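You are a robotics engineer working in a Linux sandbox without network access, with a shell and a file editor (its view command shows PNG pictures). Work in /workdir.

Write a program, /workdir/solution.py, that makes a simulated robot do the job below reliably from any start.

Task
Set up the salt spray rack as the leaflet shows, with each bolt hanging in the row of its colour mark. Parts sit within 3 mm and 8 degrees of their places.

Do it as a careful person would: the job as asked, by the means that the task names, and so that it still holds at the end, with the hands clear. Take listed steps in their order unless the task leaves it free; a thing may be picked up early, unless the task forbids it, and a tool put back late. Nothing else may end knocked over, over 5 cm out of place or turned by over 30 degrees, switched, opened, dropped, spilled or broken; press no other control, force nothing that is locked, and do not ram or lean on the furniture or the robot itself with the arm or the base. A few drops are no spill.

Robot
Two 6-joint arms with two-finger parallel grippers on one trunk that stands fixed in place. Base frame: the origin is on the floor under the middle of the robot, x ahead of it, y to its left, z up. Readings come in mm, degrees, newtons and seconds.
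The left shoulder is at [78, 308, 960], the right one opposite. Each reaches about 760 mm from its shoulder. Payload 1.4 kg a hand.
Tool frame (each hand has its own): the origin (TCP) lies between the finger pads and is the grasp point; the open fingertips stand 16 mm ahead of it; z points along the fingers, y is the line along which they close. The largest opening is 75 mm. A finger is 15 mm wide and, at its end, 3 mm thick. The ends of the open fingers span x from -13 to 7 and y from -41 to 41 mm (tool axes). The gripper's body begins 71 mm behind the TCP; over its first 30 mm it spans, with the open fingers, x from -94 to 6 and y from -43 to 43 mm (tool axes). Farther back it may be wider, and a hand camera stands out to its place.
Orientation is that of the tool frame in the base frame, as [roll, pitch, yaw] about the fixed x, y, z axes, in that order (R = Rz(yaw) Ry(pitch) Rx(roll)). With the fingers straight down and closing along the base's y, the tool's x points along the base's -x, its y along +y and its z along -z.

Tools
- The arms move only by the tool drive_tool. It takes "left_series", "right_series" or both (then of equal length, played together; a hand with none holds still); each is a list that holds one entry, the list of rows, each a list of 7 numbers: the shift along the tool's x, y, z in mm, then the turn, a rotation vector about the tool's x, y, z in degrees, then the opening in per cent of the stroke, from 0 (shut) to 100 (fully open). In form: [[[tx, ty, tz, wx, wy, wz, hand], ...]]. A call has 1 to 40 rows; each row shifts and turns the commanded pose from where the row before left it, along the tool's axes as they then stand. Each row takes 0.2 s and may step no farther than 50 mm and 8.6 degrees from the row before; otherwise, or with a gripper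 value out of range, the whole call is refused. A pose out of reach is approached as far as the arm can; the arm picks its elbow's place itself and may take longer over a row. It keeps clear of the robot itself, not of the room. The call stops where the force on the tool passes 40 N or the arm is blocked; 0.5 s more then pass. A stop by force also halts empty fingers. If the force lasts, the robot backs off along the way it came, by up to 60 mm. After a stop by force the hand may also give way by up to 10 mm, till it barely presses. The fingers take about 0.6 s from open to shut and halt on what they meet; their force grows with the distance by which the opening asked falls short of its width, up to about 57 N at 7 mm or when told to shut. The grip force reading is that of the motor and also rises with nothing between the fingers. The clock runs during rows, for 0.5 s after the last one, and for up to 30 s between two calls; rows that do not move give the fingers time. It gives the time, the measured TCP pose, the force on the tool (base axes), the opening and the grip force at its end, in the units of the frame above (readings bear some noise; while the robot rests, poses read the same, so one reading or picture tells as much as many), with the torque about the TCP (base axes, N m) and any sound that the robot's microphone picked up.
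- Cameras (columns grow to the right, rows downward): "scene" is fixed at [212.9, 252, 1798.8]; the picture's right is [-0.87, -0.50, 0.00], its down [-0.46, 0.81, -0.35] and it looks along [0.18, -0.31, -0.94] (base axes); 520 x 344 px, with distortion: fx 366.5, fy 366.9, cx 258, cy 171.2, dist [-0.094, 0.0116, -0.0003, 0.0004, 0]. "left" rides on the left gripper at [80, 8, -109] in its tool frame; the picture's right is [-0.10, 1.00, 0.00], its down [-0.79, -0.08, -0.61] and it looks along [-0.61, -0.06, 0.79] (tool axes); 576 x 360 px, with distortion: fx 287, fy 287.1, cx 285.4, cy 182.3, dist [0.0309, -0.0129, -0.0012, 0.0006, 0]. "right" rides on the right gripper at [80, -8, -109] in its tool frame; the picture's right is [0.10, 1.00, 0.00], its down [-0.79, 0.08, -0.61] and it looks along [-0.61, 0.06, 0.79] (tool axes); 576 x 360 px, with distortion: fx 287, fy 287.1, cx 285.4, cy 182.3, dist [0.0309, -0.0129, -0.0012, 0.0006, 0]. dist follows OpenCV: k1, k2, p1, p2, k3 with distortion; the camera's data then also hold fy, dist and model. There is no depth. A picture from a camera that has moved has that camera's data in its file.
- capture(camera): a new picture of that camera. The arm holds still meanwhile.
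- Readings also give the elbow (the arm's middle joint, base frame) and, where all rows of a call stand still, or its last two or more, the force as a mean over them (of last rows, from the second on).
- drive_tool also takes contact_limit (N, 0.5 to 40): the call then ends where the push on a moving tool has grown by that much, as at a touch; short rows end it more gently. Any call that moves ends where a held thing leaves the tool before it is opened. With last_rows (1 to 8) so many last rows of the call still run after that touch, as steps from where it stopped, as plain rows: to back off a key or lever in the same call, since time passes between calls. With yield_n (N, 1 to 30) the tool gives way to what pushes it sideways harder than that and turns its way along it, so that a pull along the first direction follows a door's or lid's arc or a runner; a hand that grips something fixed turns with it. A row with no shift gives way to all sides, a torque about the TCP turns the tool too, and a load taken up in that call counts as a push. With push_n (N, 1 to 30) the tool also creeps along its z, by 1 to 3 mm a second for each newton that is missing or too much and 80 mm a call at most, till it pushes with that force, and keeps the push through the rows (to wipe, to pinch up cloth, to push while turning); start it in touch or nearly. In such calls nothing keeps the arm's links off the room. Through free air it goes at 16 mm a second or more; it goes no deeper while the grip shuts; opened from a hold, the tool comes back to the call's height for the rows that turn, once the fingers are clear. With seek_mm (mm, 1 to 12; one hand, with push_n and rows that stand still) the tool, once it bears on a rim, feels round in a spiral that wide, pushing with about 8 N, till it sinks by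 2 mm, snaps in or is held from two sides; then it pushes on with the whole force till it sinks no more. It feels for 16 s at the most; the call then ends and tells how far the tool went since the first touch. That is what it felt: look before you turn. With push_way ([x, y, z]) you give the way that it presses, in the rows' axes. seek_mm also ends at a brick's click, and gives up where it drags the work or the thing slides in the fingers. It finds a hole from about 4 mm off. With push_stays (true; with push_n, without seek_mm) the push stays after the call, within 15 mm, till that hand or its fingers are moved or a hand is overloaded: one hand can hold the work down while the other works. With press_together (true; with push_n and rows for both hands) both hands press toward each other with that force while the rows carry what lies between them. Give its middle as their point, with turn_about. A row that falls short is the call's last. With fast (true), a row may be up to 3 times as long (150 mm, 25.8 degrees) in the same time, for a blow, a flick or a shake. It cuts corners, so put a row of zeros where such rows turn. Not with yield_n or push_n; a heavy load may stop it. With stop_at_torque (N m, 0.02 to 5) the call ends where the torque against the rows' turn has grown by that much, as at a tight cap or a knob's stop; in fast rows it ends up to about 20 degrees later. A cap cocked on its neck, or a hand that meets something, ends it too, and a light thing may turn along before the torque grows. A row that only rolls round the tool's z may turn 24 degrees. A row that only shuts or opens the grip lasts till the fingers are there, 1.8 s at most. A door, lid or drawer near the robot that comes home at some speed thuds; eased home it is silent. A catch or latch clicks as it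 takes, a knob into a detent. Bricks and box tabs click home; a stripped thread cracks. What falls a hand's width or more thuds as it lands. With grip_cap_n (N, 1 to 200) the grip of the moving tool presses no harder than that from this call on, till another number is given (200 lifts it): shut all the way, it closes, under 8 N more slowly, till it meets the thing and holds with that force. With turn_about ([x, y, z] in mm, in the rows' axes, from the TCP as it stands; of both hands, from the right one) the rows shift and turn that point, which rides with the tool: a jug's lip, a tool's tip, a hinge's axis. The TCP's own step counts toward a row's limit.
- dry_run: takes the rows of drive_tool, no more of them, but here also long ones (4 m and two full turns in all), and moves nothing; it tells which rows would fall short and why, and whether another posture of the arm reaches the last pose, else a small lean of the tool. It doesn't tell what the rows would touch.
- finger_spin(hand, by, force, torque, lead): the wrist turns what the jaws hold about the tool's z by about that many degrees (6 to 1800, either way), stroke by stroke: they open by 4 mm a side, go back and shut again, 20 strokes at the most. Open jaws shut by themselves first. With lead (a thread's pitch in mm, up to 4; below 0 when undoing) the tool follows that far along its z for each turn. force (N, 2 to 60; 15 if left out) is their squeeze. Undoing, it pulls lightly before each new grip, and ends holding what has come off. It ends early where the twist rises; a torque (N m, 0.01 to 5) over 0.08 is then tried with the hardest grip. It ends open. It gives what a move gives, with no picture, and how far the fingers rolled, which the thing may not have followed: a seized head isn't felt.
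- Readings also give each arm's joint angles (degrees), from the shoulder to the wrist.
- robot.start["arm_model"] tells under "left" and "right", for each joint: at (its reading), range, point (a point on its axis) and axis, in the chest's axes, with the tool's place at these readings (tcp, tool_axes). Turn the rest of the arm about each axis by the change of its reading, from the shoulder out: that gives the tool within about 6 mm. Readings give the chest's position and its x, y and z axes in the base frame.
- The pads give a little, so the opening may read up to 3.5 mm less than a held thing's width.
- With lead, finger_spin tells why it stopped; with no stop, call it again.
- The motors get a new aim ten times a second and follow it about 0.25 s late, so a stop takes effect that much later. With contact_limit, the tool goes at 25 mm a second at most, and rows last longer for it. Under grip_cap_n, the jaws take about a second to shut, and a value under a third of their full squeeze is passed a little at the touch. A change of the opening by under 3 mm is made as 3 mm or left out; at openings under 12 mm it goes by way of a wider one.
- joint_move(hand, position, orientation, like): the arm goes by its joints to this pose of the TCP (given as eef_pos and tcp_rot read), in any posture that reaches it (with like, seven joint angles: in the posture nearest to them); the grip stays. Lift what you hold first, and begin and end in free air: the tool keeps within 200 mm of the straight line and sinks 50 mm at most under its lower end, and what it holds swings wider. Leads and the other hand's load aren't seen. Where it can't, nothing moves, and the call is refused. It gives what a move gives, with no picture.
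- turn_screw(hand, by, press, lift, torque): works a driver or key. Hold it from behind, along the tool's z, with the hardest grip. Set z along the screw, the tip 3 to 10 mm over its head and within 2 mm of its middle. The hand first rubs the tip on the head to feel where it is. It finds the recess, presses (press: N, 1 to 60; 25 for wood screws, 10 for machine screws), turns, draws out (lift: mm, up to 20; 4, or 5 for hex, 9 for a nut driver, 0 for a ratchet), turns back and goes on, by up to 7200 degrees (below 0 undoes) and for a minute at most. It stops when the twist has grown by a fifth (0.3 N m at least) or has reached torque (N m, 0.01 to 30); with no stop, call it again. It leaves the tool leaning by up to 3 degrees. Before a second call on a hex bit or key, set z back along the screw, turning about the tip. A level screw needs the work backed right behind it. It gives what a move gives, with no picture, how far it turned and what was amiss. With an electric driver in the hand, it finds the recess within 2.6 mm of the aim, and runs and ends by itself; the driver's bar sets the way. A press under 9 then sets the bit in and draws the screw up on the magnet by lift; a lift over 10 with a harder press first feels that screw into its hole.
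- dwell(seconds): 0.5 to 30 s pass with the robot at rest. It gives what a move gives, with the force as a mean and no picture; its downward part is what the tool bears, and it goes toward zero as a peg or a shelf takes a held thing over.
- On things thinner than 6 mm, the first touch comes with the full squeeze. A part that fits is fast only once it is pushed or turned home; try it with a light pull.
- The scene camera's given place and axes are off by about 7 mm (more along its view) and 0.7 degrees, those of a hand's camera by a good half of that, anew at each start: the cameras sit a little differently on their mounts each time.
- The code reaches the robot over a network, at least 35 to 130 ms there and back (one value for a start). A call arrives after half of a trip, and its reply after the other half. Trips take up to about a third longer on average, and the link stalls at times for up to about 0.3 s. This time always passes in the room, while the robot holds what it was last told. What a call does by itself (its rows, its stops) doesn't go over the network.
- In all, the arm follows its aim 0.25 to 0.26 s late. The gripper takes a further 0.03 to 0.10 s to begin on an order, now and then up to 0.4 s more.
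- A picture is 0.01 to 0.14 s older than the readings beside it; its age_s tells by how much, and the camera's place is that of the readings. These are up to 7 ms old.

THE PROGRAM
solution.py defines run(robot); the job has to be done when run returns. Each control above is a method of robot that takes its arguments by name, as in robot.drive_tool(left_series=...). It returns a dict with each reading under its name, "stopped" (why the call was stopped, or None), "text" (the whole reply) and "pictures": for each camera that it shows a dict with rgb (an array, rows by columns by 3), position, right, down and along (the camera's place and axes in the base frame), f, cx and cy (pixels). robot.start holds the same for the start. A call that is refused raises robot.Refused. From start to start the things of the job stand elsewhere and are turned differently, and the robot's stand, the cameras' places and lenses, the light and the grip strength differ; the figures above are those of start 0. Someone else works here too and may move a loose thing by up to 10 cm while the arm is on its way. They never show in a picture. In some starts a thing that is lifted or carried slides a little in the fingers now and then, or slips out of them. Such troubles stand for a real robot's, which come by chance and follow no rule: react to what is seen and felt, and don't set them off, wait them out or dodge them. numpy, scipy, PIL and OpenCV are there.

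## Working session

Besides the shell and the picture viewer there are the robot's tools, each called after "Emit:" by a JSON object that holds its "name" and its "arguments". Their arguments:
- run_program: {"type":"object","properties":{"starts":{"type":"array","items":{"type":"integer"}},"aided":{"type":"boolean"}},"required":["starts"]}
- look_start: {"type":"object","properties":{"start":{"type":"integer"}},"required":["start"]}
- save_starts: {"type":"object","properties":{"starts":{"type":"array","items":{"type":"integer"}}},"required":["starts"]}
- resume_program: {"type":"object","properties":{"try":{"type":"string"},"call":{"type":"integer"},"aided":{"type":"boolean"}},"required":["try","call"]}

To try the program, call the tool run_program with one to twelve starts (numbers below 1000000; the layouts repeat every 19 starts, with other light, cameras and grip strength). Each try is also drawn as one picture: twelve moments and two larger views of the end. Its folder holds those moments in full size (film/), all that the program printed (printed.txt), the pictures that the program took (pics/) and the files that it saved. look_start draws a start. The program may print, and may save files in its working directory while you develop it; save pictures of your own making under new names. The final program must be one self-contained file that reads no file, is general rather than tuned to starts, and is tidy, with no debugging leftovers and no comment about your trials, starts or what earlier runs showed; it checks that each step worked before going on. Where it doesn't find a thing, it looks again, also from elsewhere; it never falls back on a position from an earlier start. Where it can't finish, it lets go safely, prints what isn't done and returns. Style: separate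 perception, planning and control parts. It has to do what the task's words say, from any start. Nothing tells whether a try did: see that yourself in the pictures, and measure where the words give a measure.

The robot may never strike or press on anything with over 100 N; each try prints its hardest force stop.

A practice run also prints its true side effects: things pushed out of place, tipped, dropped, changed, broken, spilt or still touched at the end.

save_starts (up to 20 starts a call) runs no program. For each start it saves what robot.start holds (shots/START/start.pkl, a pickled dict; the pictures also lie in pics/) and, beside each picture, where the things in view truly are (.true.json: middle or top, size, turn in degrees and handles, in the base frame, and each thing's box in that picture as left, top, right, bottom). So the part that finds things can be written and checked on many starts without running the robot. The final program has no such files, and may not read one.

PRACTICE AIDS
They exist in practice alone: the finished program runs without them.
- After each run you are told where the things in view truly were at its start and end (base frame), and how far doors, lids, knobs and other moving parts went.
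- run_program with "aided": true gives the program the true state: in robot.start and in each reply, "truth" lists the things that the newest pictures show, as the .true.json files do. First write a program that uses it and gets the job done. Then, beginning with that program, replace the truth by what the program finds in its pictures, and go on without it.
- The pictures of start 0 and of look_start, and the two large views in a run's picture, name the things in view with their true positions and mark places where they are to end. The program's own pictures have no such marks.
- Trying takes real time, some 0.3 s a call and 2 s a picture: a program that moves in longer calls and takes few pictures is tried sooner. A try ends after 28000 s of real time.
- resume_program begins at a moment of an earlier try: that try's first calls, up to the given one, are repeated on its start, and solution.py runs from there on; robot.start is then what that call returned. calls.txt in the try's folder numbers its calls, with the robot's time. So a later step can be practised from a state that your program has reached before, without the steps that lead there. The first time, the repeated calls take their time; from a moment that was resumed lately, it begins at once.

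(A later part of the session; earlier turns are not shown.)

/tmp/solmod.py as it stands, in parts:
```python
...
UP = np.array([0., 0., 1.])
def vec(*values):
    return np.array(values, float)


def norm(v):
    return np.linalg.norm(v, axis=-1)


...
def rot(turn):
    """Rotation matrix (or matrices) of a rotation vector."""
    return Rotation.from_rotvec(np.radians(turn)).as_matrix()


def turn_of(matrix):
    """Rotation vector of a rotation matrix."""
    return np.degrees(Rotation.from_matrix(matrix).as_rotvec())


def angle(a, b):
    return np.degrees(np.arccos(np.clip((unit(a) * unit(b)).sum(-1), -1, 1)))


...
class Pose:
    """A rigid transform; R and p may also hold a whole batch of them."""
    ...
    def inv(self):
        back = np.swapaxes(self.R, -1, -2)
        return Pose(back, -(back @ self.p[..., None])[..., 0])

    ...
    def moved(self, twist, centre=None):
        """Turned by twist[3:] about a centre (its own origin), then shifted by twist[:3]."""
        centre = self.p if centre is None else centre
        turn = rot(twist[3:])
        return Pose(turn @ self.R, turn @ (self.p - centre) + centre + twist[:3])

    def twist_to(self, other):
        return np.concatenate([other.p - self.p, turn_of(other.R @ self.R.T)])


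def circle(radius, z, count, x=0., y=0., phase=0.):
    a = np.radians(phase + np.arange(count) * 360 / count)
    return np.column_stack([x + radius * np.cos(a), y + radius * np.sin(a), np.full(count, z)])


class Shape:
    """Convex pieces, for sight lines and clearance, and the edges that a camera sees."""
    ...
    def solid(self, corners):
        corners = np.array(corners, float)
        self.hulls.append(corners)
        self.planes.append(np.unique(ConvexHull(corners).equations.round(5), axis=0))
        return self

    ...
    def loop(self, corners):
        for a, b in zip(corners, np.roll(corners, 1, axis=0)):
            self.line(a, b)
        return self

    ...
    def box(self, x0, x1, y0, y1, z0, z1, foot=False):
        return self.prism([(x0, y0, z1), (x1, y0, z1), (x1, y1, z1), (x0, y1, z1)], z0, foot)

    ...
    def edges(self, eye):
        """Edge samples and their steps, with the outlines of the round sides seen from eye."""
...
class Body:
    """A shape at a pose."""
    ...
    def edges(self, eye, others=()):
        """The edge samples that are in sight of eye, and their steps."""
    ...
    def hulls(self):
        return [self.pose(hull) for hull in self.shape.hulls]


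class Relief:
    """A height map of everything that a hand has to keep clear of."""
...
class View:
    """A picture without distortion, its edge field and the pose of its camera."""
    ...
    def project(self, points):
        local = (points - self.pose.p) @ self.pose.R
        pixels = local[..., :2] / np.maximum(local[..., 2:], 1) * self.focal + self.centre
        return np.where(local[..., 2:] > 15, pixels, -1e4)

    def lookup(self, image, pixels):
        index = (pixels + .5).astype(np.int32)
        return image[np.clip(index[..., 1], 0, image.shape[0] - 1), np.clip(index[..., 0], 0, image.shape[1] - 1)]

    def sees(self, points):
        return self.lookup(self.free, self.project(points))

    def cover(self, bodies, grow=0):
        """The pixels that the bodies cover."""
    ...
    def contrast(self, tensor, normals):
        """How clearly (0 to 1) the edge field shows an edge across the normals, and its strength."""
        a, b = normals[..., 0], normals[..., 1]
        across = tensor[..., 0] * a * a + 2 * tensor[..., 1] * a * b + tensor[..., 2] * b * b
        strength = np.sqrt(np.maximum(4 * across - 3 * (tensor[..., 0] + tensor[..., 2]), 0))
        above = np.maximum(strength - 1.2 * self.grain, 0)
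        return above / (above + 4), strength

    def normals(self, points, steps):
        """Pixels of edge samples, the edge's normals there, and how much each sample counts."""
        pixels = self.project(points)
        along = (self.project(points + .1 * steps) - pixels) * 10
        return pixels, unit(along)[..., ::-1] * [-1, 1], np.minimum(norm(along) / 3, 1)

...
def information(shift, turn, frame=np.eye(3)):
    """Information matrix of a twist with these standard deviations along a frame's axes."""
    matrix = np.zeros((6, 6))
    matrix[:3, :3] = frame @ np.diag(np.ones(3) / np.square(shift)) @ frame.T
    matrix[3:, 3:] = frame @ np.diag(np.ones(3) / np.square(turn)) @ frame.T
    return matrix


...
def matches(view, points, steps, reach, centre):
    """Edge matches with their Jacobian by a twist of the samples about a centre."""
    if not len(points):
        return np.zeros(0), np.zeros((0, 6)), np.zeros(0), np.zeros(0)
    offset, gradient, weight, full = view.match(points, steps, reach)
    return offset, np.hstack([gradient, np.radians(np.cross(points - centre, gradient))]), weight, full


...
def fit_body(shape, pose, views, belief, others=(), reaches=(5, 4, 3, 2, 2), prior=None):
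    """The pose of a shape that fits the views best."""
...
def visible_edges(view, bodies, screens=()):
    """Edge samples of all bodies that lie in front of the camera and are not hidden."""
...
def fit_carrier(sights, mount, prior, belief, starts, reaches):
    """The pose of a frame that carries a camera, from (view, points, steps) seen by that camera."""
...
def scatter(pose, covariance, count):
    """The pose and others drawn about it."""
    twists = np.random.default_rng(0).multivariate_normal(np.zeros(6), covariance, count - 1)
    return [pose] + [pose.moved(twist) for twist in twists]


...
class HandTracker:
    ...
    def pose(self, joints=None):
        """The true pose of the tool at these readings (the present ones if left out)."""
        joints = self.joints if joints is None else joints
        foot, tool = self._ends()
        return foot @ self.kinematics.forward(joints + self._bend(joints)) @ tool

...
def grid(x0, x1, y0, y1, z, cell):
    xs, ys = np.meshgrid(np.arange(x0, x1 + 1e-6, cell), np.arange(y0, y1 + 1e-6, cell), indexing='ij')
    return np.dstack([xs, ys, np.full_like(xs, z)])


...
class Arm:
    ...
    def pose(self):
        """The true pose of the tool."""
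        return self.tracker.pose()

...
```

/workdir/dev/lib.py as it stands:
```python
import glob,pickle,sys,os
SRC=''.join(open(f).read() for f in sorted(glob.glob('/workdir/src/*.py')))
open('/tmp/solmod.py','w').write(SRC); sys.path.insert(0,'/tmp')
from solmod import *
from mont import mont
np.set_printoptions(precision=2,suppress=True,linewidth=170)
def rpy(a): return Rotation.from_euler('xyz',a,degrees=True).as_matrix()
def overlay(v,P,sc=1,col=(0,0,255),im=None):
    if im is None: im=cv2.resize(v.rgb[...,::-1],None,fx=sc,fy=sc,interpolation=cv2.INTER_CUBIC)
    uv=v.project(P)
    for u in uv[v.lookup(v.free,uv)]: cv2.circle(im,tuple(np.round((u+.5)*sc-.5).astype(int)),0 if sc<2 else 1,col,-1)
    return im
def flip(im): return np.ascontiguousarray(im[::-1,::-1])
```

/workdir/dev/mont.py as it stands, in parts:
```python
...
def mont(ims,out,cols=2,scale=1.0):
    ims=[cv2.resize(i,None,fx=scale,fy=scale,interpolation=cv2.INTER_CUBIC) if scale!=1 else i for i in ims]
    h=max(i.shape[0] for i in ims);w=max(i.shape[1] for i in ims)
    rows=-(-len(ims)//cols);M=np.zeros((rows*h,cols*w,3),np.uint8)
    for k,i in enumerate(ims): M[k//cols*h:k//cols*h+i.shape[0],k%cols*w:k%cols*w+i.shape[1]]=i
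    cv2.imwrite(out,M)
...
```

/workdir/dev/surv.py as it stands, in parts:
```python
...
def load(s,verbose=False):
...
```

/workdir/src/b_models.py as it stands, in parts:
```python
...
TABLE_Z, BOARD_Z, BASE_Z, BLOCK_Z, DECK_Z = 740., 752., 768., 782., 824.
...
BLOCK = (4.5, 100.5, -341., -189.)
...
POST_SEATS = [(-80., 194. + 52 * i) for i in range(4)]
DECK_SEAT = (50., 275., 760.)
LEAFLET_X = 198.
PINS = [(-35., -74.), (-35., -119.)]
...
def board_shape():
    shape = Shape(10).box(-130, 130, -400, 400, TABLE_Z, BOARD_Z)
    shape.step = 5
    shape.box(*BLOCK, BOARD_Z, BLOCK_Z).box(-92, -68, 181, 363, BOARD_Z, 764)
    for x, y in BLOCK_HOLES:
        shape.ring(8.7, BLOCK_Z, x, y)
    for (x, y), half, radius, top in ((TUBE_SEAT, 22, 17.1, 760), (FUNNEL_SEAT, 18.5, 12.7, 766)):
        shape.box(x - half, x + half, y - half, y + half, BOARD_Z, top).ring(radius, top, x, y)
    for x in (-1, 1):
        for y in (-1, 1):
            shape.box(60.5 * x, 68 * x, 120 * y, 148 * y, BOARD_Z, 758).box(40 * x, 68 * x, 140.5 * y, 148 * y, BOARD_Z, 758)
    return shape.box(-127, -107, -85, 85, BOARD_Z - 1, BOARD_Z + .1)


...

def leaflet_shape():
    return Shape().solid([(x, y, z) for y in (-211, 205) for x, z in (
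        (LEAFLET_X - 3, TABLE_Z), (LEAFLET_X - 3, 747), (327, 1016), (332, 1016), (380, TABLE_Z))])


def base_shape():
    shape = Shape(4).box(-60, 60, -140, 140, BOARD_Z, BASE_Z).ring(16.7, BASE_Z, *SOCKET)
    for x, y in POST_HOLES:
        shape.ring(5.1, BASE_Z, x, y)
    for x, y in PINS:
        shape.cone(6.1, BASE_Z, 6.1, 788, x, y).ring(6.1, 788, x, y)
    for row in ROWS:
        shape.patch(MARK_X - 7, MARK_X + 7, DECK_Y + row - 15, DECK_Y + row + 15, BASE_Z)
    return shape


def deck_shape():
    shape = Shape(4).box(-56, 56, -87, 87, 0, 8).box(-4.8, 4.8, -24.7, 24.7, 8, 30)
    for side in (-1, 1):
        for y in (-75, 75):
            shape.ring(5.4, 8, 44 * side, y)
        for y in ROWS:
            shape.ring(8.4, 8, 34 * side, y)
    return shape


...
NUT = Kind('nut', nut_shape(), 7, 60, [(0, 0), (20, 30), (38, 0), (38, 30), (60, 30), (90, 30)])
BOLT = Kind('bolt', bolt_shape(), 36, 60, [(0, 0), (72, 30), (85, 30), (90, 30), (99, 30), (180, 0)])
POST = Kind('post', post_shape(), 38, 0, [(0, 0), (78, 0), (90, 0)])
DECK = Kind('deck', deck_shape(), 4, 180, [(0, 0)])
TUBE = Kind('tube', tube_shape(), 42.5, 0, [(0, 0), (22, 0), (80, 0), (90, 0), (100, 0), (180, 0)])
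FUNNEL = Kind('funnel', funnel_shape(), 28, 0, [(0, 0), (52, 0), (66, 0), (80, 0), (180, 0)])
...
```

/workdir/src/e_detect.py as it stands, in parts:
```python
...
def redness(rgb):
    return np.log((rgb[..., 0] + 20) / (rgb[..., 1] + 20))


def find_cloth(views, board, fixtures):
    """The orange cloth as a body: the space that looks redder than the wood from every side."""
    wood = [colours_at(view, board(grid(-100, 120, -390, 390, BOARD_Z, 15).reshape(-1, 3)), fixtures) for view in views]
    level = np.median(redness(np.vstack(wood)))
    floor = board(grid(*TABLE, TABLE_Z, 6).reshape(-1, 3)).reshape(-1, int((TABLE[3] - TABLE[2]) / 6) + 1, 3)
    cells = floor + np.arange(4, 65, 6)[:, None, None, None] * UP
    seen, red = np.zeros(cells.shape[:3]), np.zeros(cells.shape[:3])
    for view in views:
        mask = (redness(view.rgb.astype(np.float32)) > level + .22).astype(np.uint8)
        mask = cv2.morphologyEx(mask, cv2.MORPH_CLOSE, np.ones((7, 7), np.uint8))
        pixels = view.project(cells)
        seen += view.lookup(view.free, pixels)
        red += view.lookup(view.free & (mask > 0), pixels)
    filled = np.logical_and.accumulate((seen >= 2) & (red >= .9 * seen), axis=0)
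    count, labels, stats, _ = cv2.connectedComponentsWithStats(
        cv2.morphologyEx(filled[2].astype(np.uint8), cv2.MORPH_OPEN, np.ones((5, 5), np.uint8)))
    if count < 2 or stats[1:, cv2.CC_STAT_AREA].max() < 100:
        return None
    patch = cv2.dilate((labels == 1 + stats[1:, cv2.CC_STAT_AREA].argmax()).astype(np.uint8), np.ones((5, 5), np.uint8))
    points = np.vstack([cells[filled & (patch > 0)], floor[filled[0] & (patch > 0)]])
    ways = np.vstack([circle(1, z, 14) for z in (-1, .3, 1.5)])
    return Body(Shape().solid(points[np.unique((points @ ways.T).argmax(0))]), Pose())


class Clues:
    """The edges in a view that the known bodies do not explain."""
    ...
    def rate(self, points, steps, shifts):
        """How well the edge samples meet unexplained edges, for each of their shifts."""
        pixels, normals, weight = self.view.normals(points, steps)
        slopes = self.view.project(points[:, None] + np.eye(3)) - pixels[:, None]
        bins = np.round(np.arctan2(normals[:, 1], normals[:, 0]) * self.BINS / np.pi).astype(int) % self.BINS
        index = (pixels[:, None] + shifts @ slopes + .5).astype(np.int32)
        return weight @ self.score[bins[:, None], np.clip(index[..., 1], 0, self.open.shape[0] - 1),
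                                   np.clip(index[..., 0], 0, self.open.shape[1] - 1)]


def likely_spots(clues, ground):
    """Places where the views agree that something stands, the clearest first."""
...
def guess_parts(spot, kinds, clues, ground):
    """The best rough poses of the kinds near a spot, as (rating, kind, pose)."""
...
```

View /workdir/v/a.png

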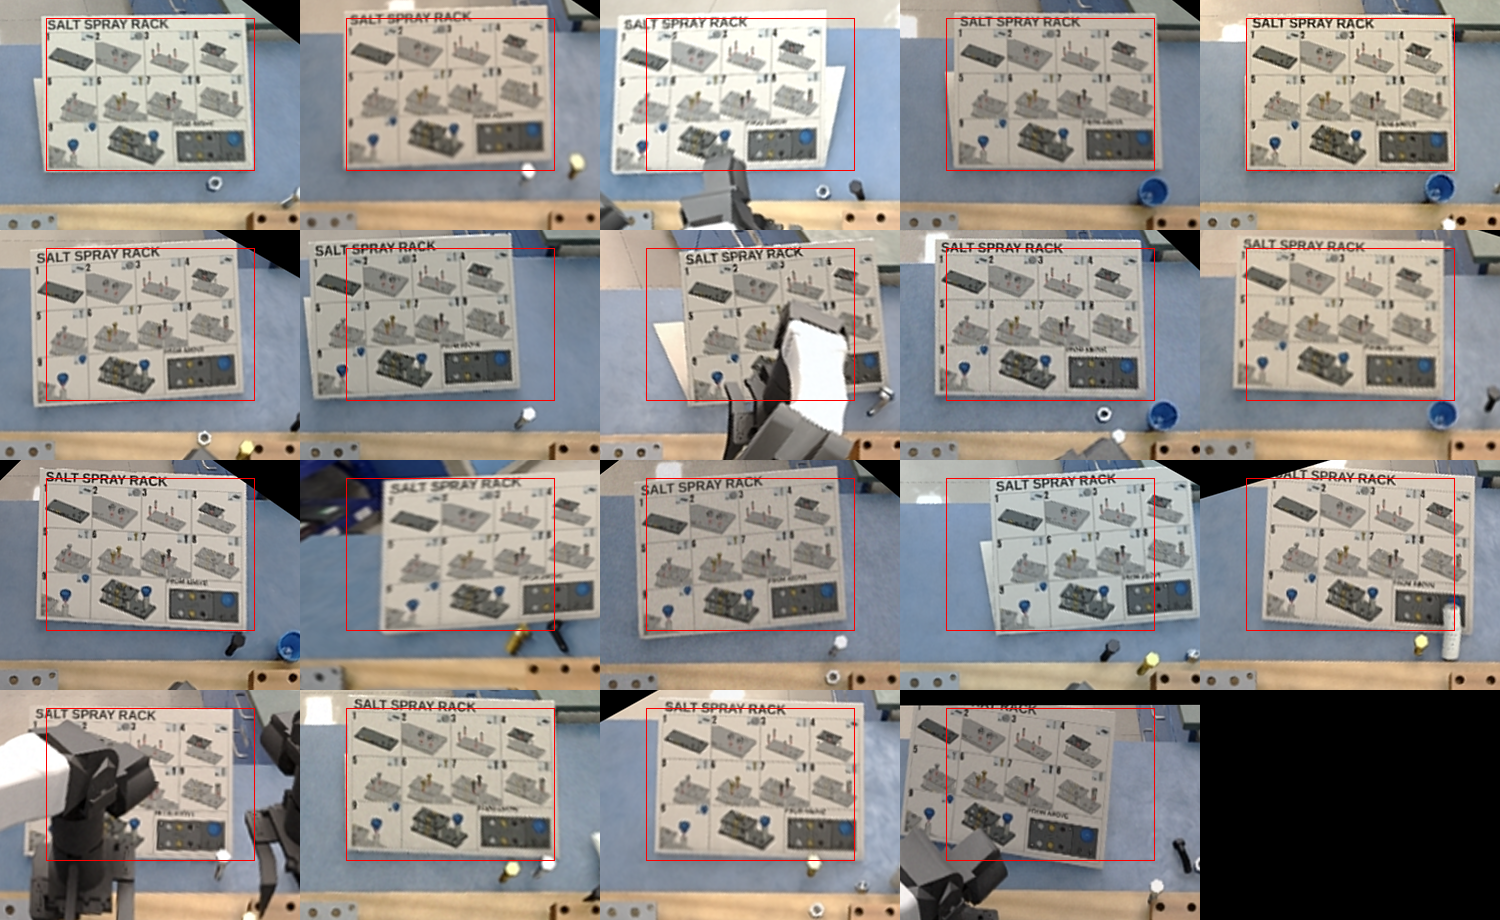

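```bash
cd /workdir && cat > dev/s2.py <<'E'
from surv import *
def shape(w,l,lean,z0):
    a=np.radians(lean); top=(l*np.sin(a),z0+l*np.cos(a))
    s=Shape(); P=np.array([(0,-w,z0),(0,w,z0),(top[0],w,top[1]),(top[0],-w,top[1])])
    pts=np.vstack([np.linspace(P[i],P[(i+1)%4],40)[1:-1] for i in range(4)]); st=np.vstack([np.tile((P[(i+1)%4]-P[i])/39,(38,1)) for i in range(4)])
    return pts,st
data=[]
for s in sorted(glob.glob('runs/006*')):
    board,fx,views,truth,W,shots=load(s)
    sv=View(shots[0]['pic']); pr=sv.pose
    f=fit_carrier([(sv,*visible_edges(sv,fx))],Pose(),pr,information(15,1.2),scatter(pr,np.linalg.inv(information(6,.4)),20),(4,3,2,2)); print(f.share,pr.twist_to(f.pose))
    pts,st=shape(208,312,27,742); best=(0,)
    for yaw in np.arange(-12,13,1.5):
        R=board.R@rot([0,0,yaw]); sh=board(grid(170,230,-160,160,0,4).reshape(-1,3))
        px,n,w=sv.normals(pts@R.T+sh.mean(0),st@R.T)
        c=sv.contrast(sv.lookup(sv.tensor,sv.project(pts@R.T+sh[:,None])),n)[0].mean(1)
        if c.max()>best[0]: best=(c.max(),Pose(R,sh[c.argmax()]))
    print(best[0],board.inv()(best[1].p),turn_of(best[1].R@board.R.T))
    data.append([board,[sv]+views,best[1]])
par=vec(208,312,27,742)
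for it,reach in enumerate((8,8,6,5,4,3,3,2,2)):
    H=np.eye(4+3*len(data))*1e-3;b=np.zeros(len(H)); pts,st=shape(*par); D=[(shape(*(par+.01*e))[0]-pts)/.01 for e in np.eye(4)]
    for i,(board,vs,P) in enumerate(data):
        for v in vs:
            off,J,w,full=matches(v,P(pts),st@P.R.T,reach,P.p); A=np.zeros((len(off),len(H)))
            A[:,:4]=np.column_stack([(d@P.R.T*J[:,:3]).sum(1) for d in D]); A[:,4+3*i:7+3*i]=J[:,[0,1,5]]
            w=w/(1+(off/reach*3)**2); H+=A.T@(A*w[:,None]); b+=A.T@(w*off)
    x=np.linalg.solve(H,b); par+=x[:4]
    for i,d in enumerate(data): d[2]=d[2].moved(vec(x[4+3*i],x[5+3*i],0,0,0,x[6+3*i]))
print(par,[(d[0].inv()(d[2].p),turn_of(d[2].R@d[0].R.T)[2].round(1)) for d in data])
ims=[]
for board,vs,P in data:
    ims+=[cv2.resize(overlay(vs[0],P(pts)),(576,360)),flip(overlay(vs[3],P(pts))),flip(overlay(vs[10],P(pts)))]
mont(ims,'v/a.png',3,.9)
E
python dev/s2.py
```

```text
0.43650180482638135 [52.87  6.58  0.67 -0.12  0.69  1.57]
0.5301090507341015 [186.   4.   0.] [ 0.  0. -3.]
0.5380236558734498 [ 1.17  7.67 -1.39 -0.34  0.15  0.02]
0.6558680995948055 [202. -16.   0.] [0.  0.  1.5]
0.3466797499530361 [ 13.36 -11.03   4.62   0.35   1.26  -0.34]
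0.6763355239892398 [198.  48.   0.] [0.  0.  1.5]
0.559338080061357 [-2.39  1.5  -3.24  0.08 -0.1  -0.4 ]
0.6945138503357753 [198. -24.   0.] [ 0.  0. -3.]
[210.33 295.06  30.   745.93] [(array([195.14,   4.19,   0.  ]), np.float64(-1.5)), (array([203.72, -16.62,   0.  ]), np.float64(1.0)), (array([207.22,  66.39,   0.  ]), np.float64(2.2)), (array([197.49, -25.37,   0.  ]), np.float64(-3.0))]
```

View /workdir/v/a.png

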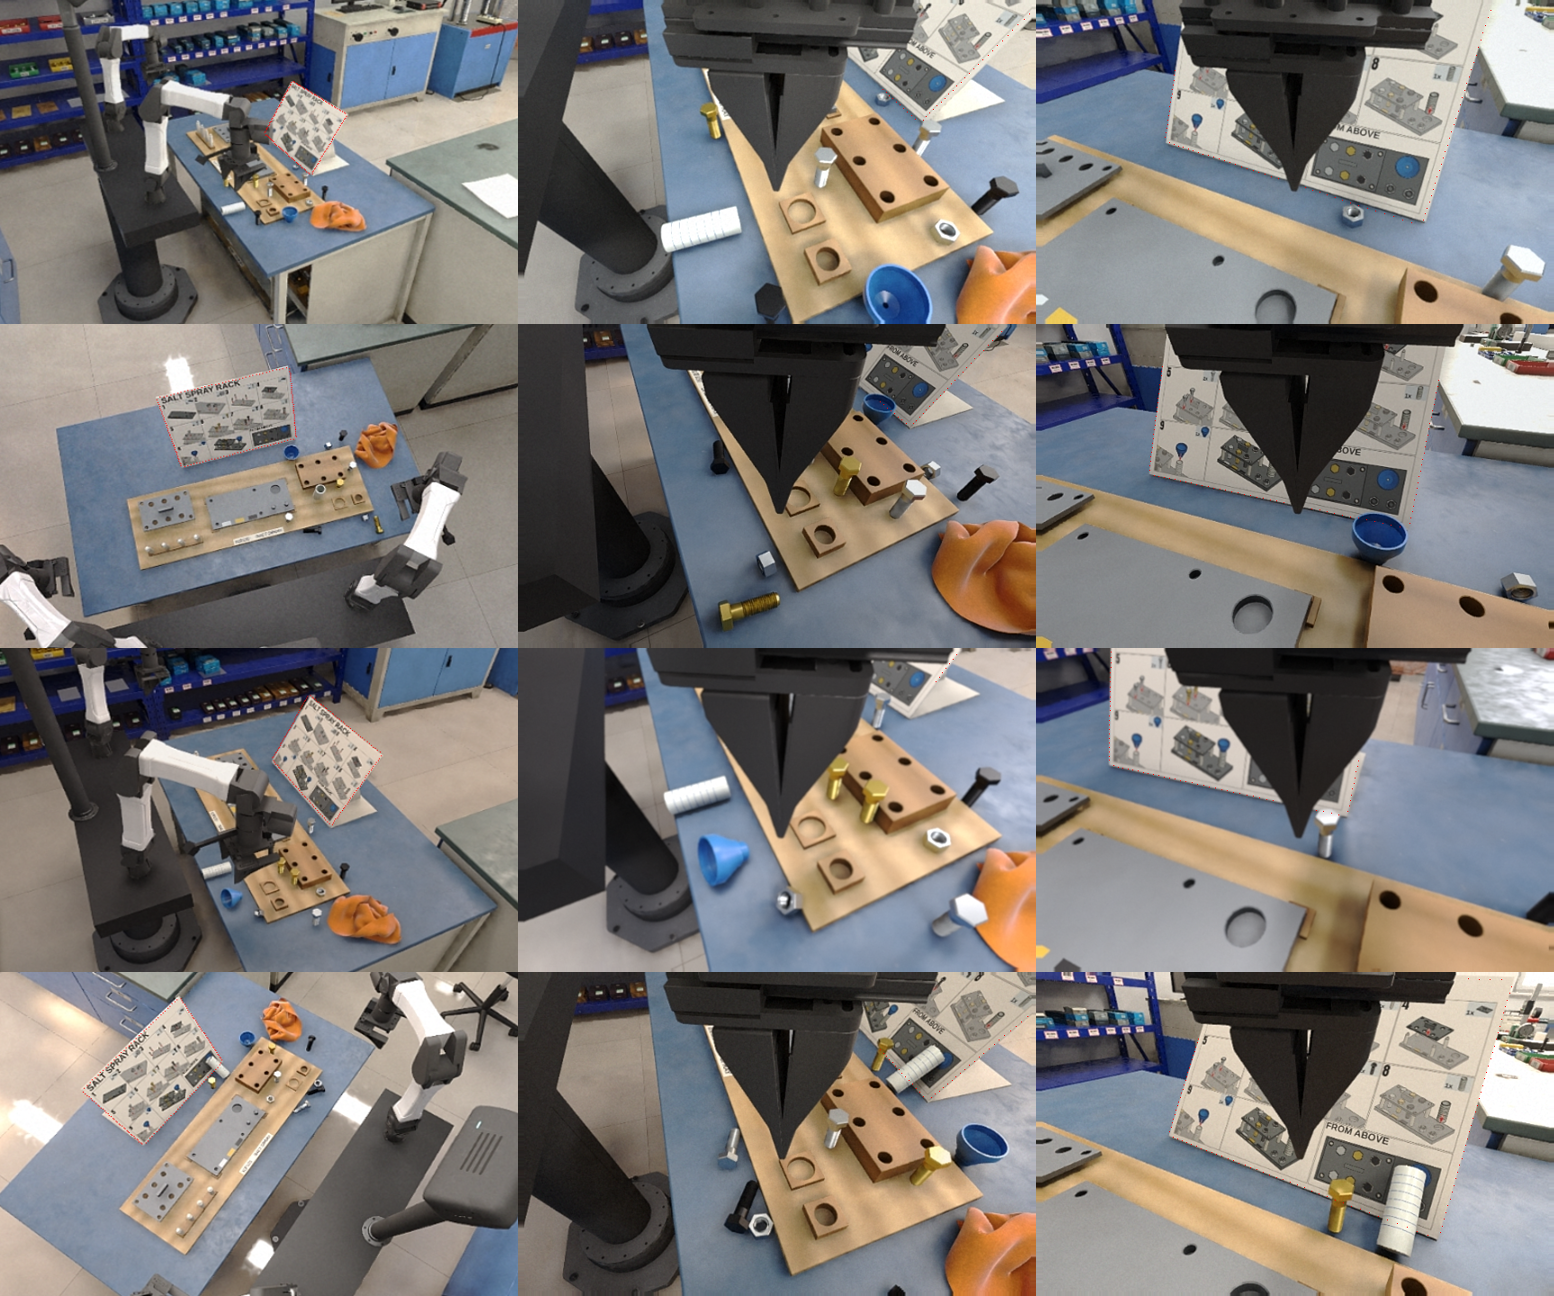

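```bash
cd /workdir && python - <<'E'
p='src/b_models.py'; s=open(p).read()
i=s.index('def leaflet_shape'); j=s.index('def base_shape')
s=s[:i]+'''def leaflet_shape(half=210.):
    """The leaflet on its stand; the origin lies under the middle of its lower edge."""
    side = ((0, TABLE_Z), (0, 746), (148, 1002), (152, 1000), (170, TABLE_Z))
    shape = Shape(12).solid([(x, y, z) for y in (-half, half) for x, z in side])
    return shape.loop([(0, -half, 746), (0, half, 746), (148, half, 1002), (148, -half, 1002)])


'''+s[j:]
s=s.replace("LEAFLET_X = 198.","LEAFLET_X = 200.")
s=s.replace("box(-130, 130, -400, 400, TABLE_Z, BOARD_Z)","box(-130, 130, -400, 400, TABLE_Z, BOARD_Z, foot=True)")
s=s.replace("shape.box(*BLOCK, BOARD_Z, BLOCK_Z).box(-92, -68, 181, 363, BOARD_Z, 764)","shape.box(*BLOCK, BOARD_Z, BLOCK_Z, foot=True).box(-92, -68, 181, 363, BOARD_Z, 764, foot=True)")
s=s.replace("y + half, BOARD_Z, top).ring","y + half, BOARD_Z, top, foot=True).ring")
s=s.replace("Shape(4).box(-60, 60, -140, 140, BOARD_Z, BASE_Z)","Shape(4).box(-60, 60, -140, 140, BOARD_Z, BASE_Z, foot=True)")
s=s.replace("Shape(4).box(-56, 56, -87, 87, 0, 8).box(-4.8, 4.8, -24.7, 24.7, 8, 30)","Shape(4).box(-56, 56, -87, 87, 0, 8, foot=True).box(-4.8, 4.8, -24.7, 24.7, 8, 30, foot=True)")
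s=s.replace("[(0, 0), (22, 0), (80, 0), (90, 0), (100, 0), (180, 0)]","[(tilt, 0) for tilt in (0, 25, 38, 50, 64, 80, 90, 100, 115, 130, 180)]")
open(p,'w').write(s)
p='src/e_detect.py'; s=open(p).read()
s=s.replace('''def find_cloth''','''def find_leaflet(views, board):
    """The leaflet as a body, found by its outline behind the board; None if it doesn't show."""
    shape, best = leaflet_shape(), (0, None)
    places = board(grid(LEAFLET_X - 28, LEAFLET_X + 28, -180, 180, 0, 4).reshape(-1, 3))
    for yaw in np.arange(-12, 13, 1.5):
        turn, rating = board.R @ rot([0, 0, yaw]), 0
        points, steps = shape.points[::2] @ turn.T, shape.tangents[::2] @ turn.T
        for view in views:
            pixels = view.project(points + places[:, None])
            normals = view.normals(points + places.mean(0), steps)[1]
            rating = rating + ((view.contrast(view.lookup(view.tensor, pixels), normals)[0] - .15)
                               * view.lookup(view.free, pixels)).sum(1)
        best = max(best, (rating.max(), Pose(turn, places[rating.argmax()])), key=lambda option: option[0])
    if best[1] is None:
        return None
    fit = fit_body(shape, best[1], views, information((5, 5, .3), (.1, .1, 1.5)))
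    return Body(shape, fit.pose) if fit.share > .3 and fit.matched > 25 else None


def find_cloth''')
s=s.replace('''        mask = (redness(view.rgb.astype(np.float32)) > level + .22).astype(np.uint8)
''','''        on_wood = view.cover([fixtures[1]])
        mask = (redness(view.rgb.astype(np.float32)) > level + np.where(on_wood, .22, 0)).astype(np.uint8)
''')
s=s.replace('''        slopes = self.view.project(points[:, None] + np.eye(3)) - pixels[:, None]
''','''        slopes = self.view.project(points[:, None] + np.eye(3)) - pixels[:, None]
''')
s+='''

def polish(kind, pose, clues, screens):
    """Fits a rough pose to the pictures: (share of its edges that show, their amount, pose)."""
    near = [clue for clue in clues if clue.view.sees(pose(kind.middle))]
    fit = fit_body(kind.shape, pose, [clue.view for clue in near], information(5, 10), screens, (5, 4, 3, 3, 2, 2))
    met, full = 0., 10.
    for clue in near:
        pixels, normals, weight = clue.view.normals(*Body(kind.shape, fit.pose).edges(clue.view.pose.p, screens))
        weight = weight * clue.view.lookup(clue.view.free, pixels)
        index = np.clip((pixels + .5).astype(int), 0, np.subtract(clue.open.shape[::-1], 1))
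        bins = np.round(np.arctan2(normals[:, 1], normals[:, 0]) * clue.BINS / np.pi).astype(int) % clue.BINS
        met += weight @ clue.edges[bins, index[:, 1], index[:, 0]]; full += weight.sum()
    return fit, met / full
'''
open(p,'w').write(s)
E
cat > dev/s3.py <<'E'
from surv import *
def tk(t): return {'nut':NUT,'bolt':BOLT,'tube':TUBE,'funnel':FUNNEL,'post':POST,'deck':DECK}.get(t['name'].split()[-1])
MID={'nut':7,'bolt':30,'tube':42.5,'funnel':24,'post':38,'deck':15}
for s in sys.argv[1:]:
    board,fx,views,truth,W,shots=load(s)
    t0=time.time(); leaf=find_leaflet(views,board); print('leaf',board.inv()(leaf.pose.p),time.time()-t0)
    cloth=find_cloth(views,board,fx); print('cloth',time.time()-t0,board.inv()(cloth.shape.hulls[0]).min(0),board.inv()(cloth.shape.hulls[0]).max(0),len(cloth.shape.planes[0]))
    known=[Body(POST.shape,board@Pose(None,(x,y,754))) for x,y in POST_SEATS]+[Body(DECK.shape,board@Pose(None,DECK_SEAT))]
    clues=[Clues(v,fx+known,[leaf,cloth]) for v in views]; print('clues',time.time()-t0)
    ground=Relief(fx+[leaf]); spots=likely_spots(clues,ground); print(len(spots),time.time()-t0)
    for sp in spots[:20]:
        t0=time.time(); g=guess_parts(sp,[NUT,BOLT,TUBE,FUNNEL],clues,ground)
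        best={}
        for r,k,p in g: best.setdefault(k.name,(r,k,p))
        o=[]
        for r,k,p in list(best.values())[:3]:
            f,m=polish(k,p,clues,fx+[leaf,cloth]); c=f.pose(vec(0,0,MID[k.name]))
            t=min((t for t in truth if tk(t) is k),key=lambda t:norm(W(vec(*t['centre']))-c)); e=c-W(vec(*t['centre']))
            o.append(f"{k.name} {r:.0f} sh{f.share:.2f} m{f.matched:.0f} u{m:.2f} "+(f"OK {e.round(1)} T{angle(f.pose.axis,UP):.0f}/{t['tilt']}" if norm(e)<10 else ''))
        print(sp,' | '.join(o))
ims=[]
for c in clues[:9]:
    im=c.view.rgb[...,::-1].copy(); im[~c.open]//=3; im[(c.marked>0)&c.open,2]=255
    ims.append(flip(overlay(c.view,np.array([vec(*sp,760) for sp in spots]),1,(0,255,0),im)))
mont(ims,'v/a.png',3,1)
E
python dev/s3.py runs/006_start{22,33}
```

```text
leaf [203.54 -15.17  -0.19] 2.0959458351135254
cloth 2.387850284576416 [  18. -594.  740.] [ 210. -426.  804.] 30
clues 3.0688116550445557
40 3.203599452972412
[ 428. -404.] bolt 130 sh0.50 m207 u0.43 OK [ 0.1 -0.3  0.5] T1/0 | nut 65 sh0.25 m66 u0.21  | tube 39 sh0.11 m49 u0.10 
[ 472. -464.] bolt 165 sh0.52 m233 u0.55 OK [ 0.4 -0.1 -0.6] T1/0 | nut 64 sh0.23 m74 u0.27  | funnel 34 sh0.16 m68 u0.19 
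[ 604. -476.] bolt 153 sh0.60 m182 u0.66 OK [ 0.3 -0.2  0.7] T0/0 | nut 73 sh0.28 m52 u0.36  | funnel 68 sh0.20 m79 u0.24 
[ 416. -324.] tube 206 sh0.63 m321 u0.50 OK [ 0.1 -0.5  0.6] T0/0 | bolt 55 sh0.21 m80 u0.18  | funnel 45 sh0.14 m68 u0.17 
[ 284. -460.] nut 123 sh0.55 m157 u0.56 OK [ 0.1 -0.7  0.3] T91/90 | bolt 79 sh0.18 m53 u0.29 OK [3.5 5.6 3.2] T83/85 | funnel 56 sh0.17 m64 u0.23 
[ 288. -292.] bolt 115 sh0.45 m160 u0.44 OK [ 0.3 -0.3  0.3] T84/85 | funnel 82 sh0.18 m87 u0.09  | nut 73 sh0.28 m84 u0.30 
[ 352. -208.] bolt 145 sh0.46 m154 u0.44 OK [-0.2 -0.  -0.1] T1/0 | nut 69 sh0.24 m60 u0.29  | funnel 65 sh0.17 m67 u0.17 
[ 580. -272.] funnel 167 sh0.57 m366 u0.68 OK [-0.4  0.4 -0.7] T0/0 | nut 49 sh0.26 m95 u0.28  | bolt 40 sh0.19 m85 u0.15 
[ 236. -488.] bolt 161 sh0.49 m156 u0.57 OK [ 0.4 -0.2 -0.2] T86/85 | nut 101 sh0.30 m70 u0.34  | funnel 68 sh0.22 m74 u0.27 
[ 588. -424.] nut 124 sh0.55 m168 u0.51 OK [-0.4 -0.   0.2] T92/90 | bolt 72 sh0.29 m103 u0.31  | tube 40 sh0.13 m52 u0.15 
[ 512. -508.] nut 44 sh0.22 m52 u0.26  | tube 35 sh0.18 m59 u0.23  | funnel 30 sh0.24 m74 u0.31 
[ 312. -156.] nut 80 sh0.24 m41 u0.19  | bolt 79 sh0.29 m66 u0.17  | tube 47 sh0.18 m47 u0.15 
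[ 464. -280.] tube 21 sh0.13 m64 u0.10  | bolt 20 sh0.15 m67 u0.10  | nut 20 sh0.12 m44 u0.08 
[ 460. -604.] nut 15 sh0.29 m67 u0.38  | funnel 14 sh0.21 m51 u0.27  | bolt 1 sh0.17 m49 u0.23 
[452.  72.] nut 29 sh0.41 m41 u0.34  | tube 26 sh0.31 m44 u0.17  | bolt 20 sh0.28 m32 u0.21 
[496.  80.] nut 39 sh0.34 m51 u0.19  | tube 34 sh0.24 m31 u0.03  | bolt 23 sh0.27 m38 u0.22 
[ 372. -112.] tube 31 sh0.13 m24 u0.10  | funnel 31 sh0.31 m59 u0.10  | nut 12 sh0.24 m34 u0.06 
[ 364. -392.] nut 36 sh0.20 m61 u0.12  | tube 33 sh0.10 m45 u0.08  | funnel 24 sh0.15 m65 u0.08 
[ 452. -540.] tube 33 sh0.17 m62 u0.23  | nut 13 sh0.20 m42 u0.27  | bolt 8 sh0.20 m70 u0.29 
[320. -52.] nut 50 sh0.39 m48 u0.33  | bolt 43 sh0.33 m53 u0.14  | tube 25 sh0.16 m29 u0.12 
leaf [197.54 -23.94  -0.18] 1.8336608409881592
cloth 2.0922586917877197 [  18. -594.  740.] [ 210. -414.  804.] 36
clues 2.8408608436584473
36 2.9668869972229004
[ 356. -344.] bolt 128 sh0.49 m146 u0.51 OK [0.2 0.1 0.3] T84/84 | nut 119 sh0.59 m159 u0.52 OK [ 0.3  0.3 -0. ] T0/0 | funnel 68 sh0.20 m100 u0.21 
[ 356. -272.] bolt 109 sh0.41 m147 u0.41 OK [-0.9 -0.3 -1.2] T83/83 | nut 82 sh0.28 m79 u0.29  | funnel 75 sh0.28 m127 u0.22 
[ 676. -384.] funnel 252 sh0.59 m281 u0.73 OK [ 0.1 -0.2 -1.3] T1/0 | nut 63 sh0.24 m59 u0.26  | tube 37 sh0.16 m62 u0.20 
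[ 476. -504.] bolt 105 sh0.55 m116 u0.59 OK [ 1.  -1.2 -2.1] T87/85 | nut 76 sh0.33 m58 u0.35  | funnel 57 sh0.24 m71 u0.32 
[ 492. -292.] bolt 130 sh0.49 m191 u0.40 OK [ 0.1 -0.2 -1.1] T2/0 | nut 45 sh0.18 m57 u0.18  | funnel 24 sh0.15 m75 u0.15 
[ 568. -380.] bolt 133 sh0.52 m195 u0.47 OK [ 0.3 -0.3  0.9] T1/0 | funnel 60 sh0.17 m76 u0.18  | nut 47 sh0.23 m52 u0.25 
[ 460. -216.] nut 130 sh0.56 m194 u0.62 OK [-0.1 -0.   0.2] T1/0 | bolt 76 sh0.32 m134 u0.35  | funnel 33 sh0.17 m66 u0.15 
[ 664. -152.] bolt 76 sh0.48 m192 u0.54 OK [0.5 0.5 0.1] T2/0 | nut 65 sh0.31 m94 u0.26  | funnel 55 sh0.25 m152 u0.30 
[ 652. -212.] nut 78 sh0.40 m150 u0.44  | tube 62 sh0.37 m133 u0.44  | bolt 45 sh0.18 m77 u0.23 
[388. -96.] nut 86 sh0.37 m76 u0.29  | bolt 81 sh0.31 m76 u0.12  | tube 30 sh0.20 m44 u0.13 
[572. 152.] nut 41 sh0.24 m39 u0.21  | tube 28 sh0.23 m24 u0.02  | bolt 25 sh0.24 m53 u0.09 
[392. -52.] nut 76 sh0.29 m61 u0.18  | bolt 72 sh0.31 m79 u0.15  | tube 51 sh0.23 m57 u0.17 
[ 556. -436.] tube 24 sh0.16 m49 u0.17  | funnel 10 sh0.12 m49 u0.15  | nut 7 sh0.13 m40 u0.11 
[ 432. -324.] nut 32 sh0.20 m71 u0.14  | funnel 21 sh0.11 m62 u0.08  | bolt 16 sh0.13 m45 u0.14 
[392.  28.] nut 55 sh0.36 m41 u0.27  | bolt 39 sh0.30 m50 u0.15  | funnel 20 sh0.26 m52 u0.05 
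[520.  84.] nut 22 sh0.21 m28 u0.11  | bolt 5 sh0.15 m35 u0.11  | tube 5 sh0.15 m25 u0.08 
[ 468. -104.] nut 29 sh0.23 m52 u0.13  | tube 23 sh0.25 m81 u0.05  | bolt 13 sh0.19 m64 u0.05 
[424. 148.] funnel 14 sh0.29 m20 u0.08  | nut 12 sh0.31 m17 u0.22  | tube 11 sh0.11 m14 u0.10 
[ 468. -148.] tube 24 sh0.22 m81 u0.05  | bolt 20 sh0.19 m63 u0.08  | nut 16 sh0.10 m28 u0.09 Traceback (most recent call last):
  File "/workdir/dev/s3.py", line 17, in <module>
    f,m=polish(k,p,clues,fx+[leaf,cloth]); c=f.pose(vec(0,0,MID[k.name]))
        ~~~~~~^^^^^^^^^^^^^^^^^^^^^^^^^^^
  File "/tmp/solmod.py", line 945, in polish
    fit = fit_body(kind.shape, pose, [clue.view for clue in near], information(5, 10), screens, (5, 4, 3, 3, 2, 2))
  File "/tmp/solmod.py", line 614, in fit_body
    return fit_edges(observe, pose, prior or pose, belief, reaches)
  File "/tmp/solmod.py", line 579, in fit_edges
    offset, jacobian, weight, full = observe(pose, reach)
    ^^^^^^^^^^^^^^^^^^^^^^^^^^^^^^
ValueError: not enough values to unpack (expected 4, got 0)
```

```bash
cd /workdir && cat > dev/s5.py <<'E'
from surv import *
ims=[]
name=sys.argv[1]
for s in sys.argv[2:]:
    board,fx,views,truth,W,shots=load(s)
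    t=[t for t in truth if name in t['name']][0]; c=W(vec(*t['centre'])); print(t)
    vs=sorted([v for v in views if v.sees(c)],key=lambda v:norm(v.pose.p-c))[:6]
    for v in (vs*6)[:6]:
        u=v.project(c); r=int(287*55/norm(v.pose.p-c))
        im=cv2.getRectSubPix(v.rgb[...,::-1].copy(),(2*r,2*r),tuple(map(float,u))); ims.append(flip(cv2.resize(im,(260,260),interpolation=cv2.INTER_CUBIC)))
mont(ims,'v/a.png',6,1)
E
python dev/s5.py tube runs/006_start{19,22,25,33}
```

```text
{'name': 'fog collector tube', 'centre': [318.0, -358.0, 756.0], 'size': [31.0, 31.0, 85.0], 'yaw': -94.0, 'tilt': 90, 'foot_top_z': [736.0, 776.0]}
{'name': 'fog collector tube', 'centre': [431.0, -316.0, 794.0], 'size': [31.0, 31.0, 85.0], 'yaw': 38.0, 'tilt': 0, 'foot_top_z': [752.0, 837.0]}
{'name': 'fog collector tube', 'centre': [268.0, -310.0, 756.0], 'size': [31.0, 31.0, 85.0], 'yaw': -93.0, 'tilt': 90, 'foot_top_z': [733.0, 778.0]}
{'name': 'fog collector tube', 'centre': [683.0, -226.0, 779.0], 'size': [31.0, 31.0, 85.0], 'yaw': 75.0, 'tilt': 51, 'foot_top_z': [736.0, 822.0]}
```

View /workdir/v/a.png

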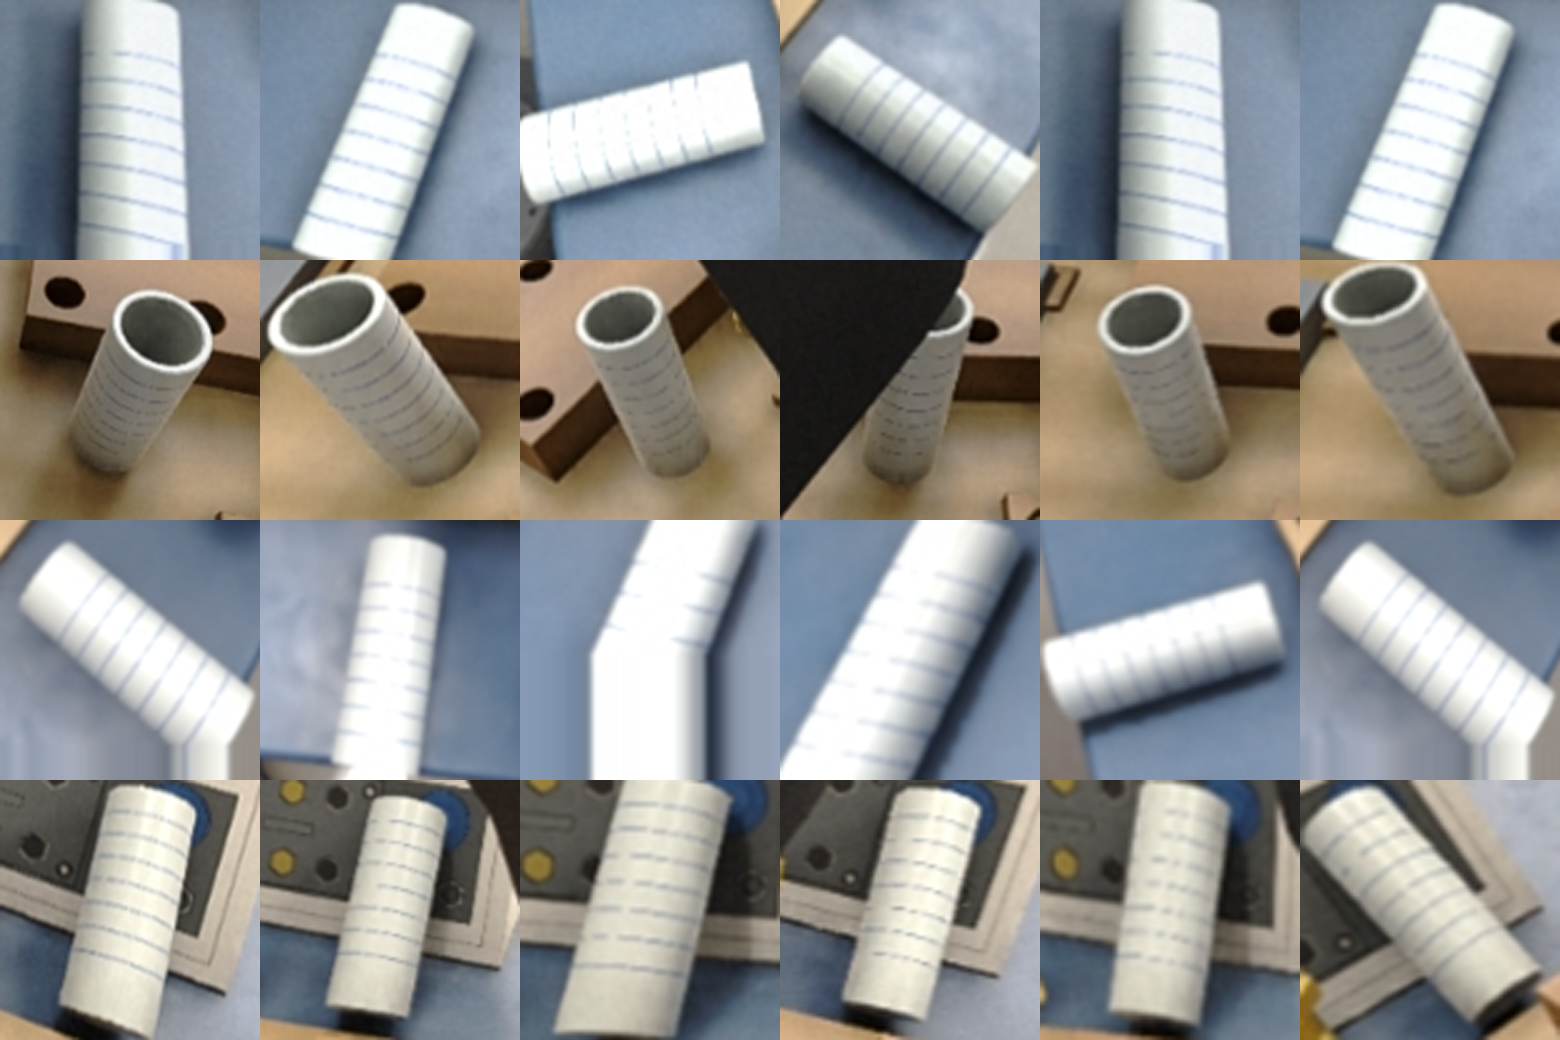

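```bash
cd /workdir
cat > dev/s6.py <<'E'
from surv import *
def tk(t): return {'nut':NUT,'bolt':BOLT,'tube':TUBE,'funnel':FUNNEL,'post':POST,'deck':DECK}.get(t['name'].split()[-1])
ims=[]
for s in sys.argv[1:]:
    board,fx,views,truth,W,shots=load(s)
    t=[t for t in truth if 'tube' in t['name']][0]; c=W(vec(*t['centre']))
    best=None
    for h in range(0,360,10):
        R=rot([0,0,h])@rot([0,t['tilt'],0]); f=fit_body(TUBE.shape,Pose(R,c-R@TUBE.middle),views,information(2,5))
        if best is None or f.matched>best.matched: best=f
    P=best.pose; zs=np.arange(0,85.1,.5); prof=[]
    for v in views:
        e=P.inv()(v.pose.p); a=np.degrees(np.arctan2(e[1],e[0]))
        pts=np.array([[P(vec(15.5*np.cos(np.radians(a+d)),15.5*np.sin(np.radians(a+d)),z)) for d in range(-40,41,8)] for z in zs])
        if v.sees(pts).mean()>.98:
            im=cv2.remap(v.rgb.astype(np.float32),v.project(pts).astype(np.float32),None,cv2.INTER_LINEAR)[...,0].mean(1)
            prof.append(cv2.blur(im[:,None],(1,15))[:,0]-im)
    m=np.mean(prof,0); print(P.axis,len(prof),[(float(zs[i]),int(m[i])) for i in range(2,len(zs)-2) if m[i]==m[max(i-4,0):i+5].max() and m[i]>2])
    t=[t for t in truth if 'funnel' in t['name']][0]; c=W(vec(*t['centre'])); best=None
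    for h in range(0,360,10):
        R=rot([0,0,h])@rot([0,t['tilt'],0]); f=fit_body(FUNNEL.shape,Pose(R,c-R@vec(0,0,24)),views,information(2,5))
        if best is None or f.matched>best.matched: best=f
    P=best.pose
    vs=sorted([v for v in views if v.sees(c+circle(30,0,8)).all()],key=lambda v:norm(v.pose.p-c))[:5]
    for v in (vs*5)[:5]:
        u=v.project(c); r=int(287*40/norm(v.pose.p-c))
        im=overlay(v,Body(FUNNEL.shape,P).edges(v.pose.p)[0],4)
        im=cv2.getRectSubPix(im,(8*r,8*r),tuple(map(float,u*4))); ims.append(flip(cv2.resize(im,(300,300),interpolation=cv2.INTER_AREA)))
mont(ims,'v/a.png',5,1)
E
python dev/s6.py runs/006_start{19,22,25,33}
```

```text
[ 1.   -0.04 -0.  ] 3 [(11.0, 16), (20.0, 14), (28.5, 15), (37.5, 14), (46.5, 14), (56.0, 13), (64.5, 12)]
[-0.  0.  1.] 5 [(2.5, 5), (20.0, 3), (29.0, 4), (38.0, 4), (47.0, 5), (56.0, 6), (65.0, 6), (74.0, 7), (82.0, 14)]
[-1.    0.04  0.02] 3 [(20.5, 10), (29.5, 9), (38.5, 9), (47.5, 8), (56.5, 10), (65.5, 9), (74.5, 9)]
[ 0.75 -0.01  0.67] 7 [(20.5, 20), (29.5, 19), (38.5, 19), (47.5, 17), (56.0, 17), (65.0, 16), (74.0, 18)]
```

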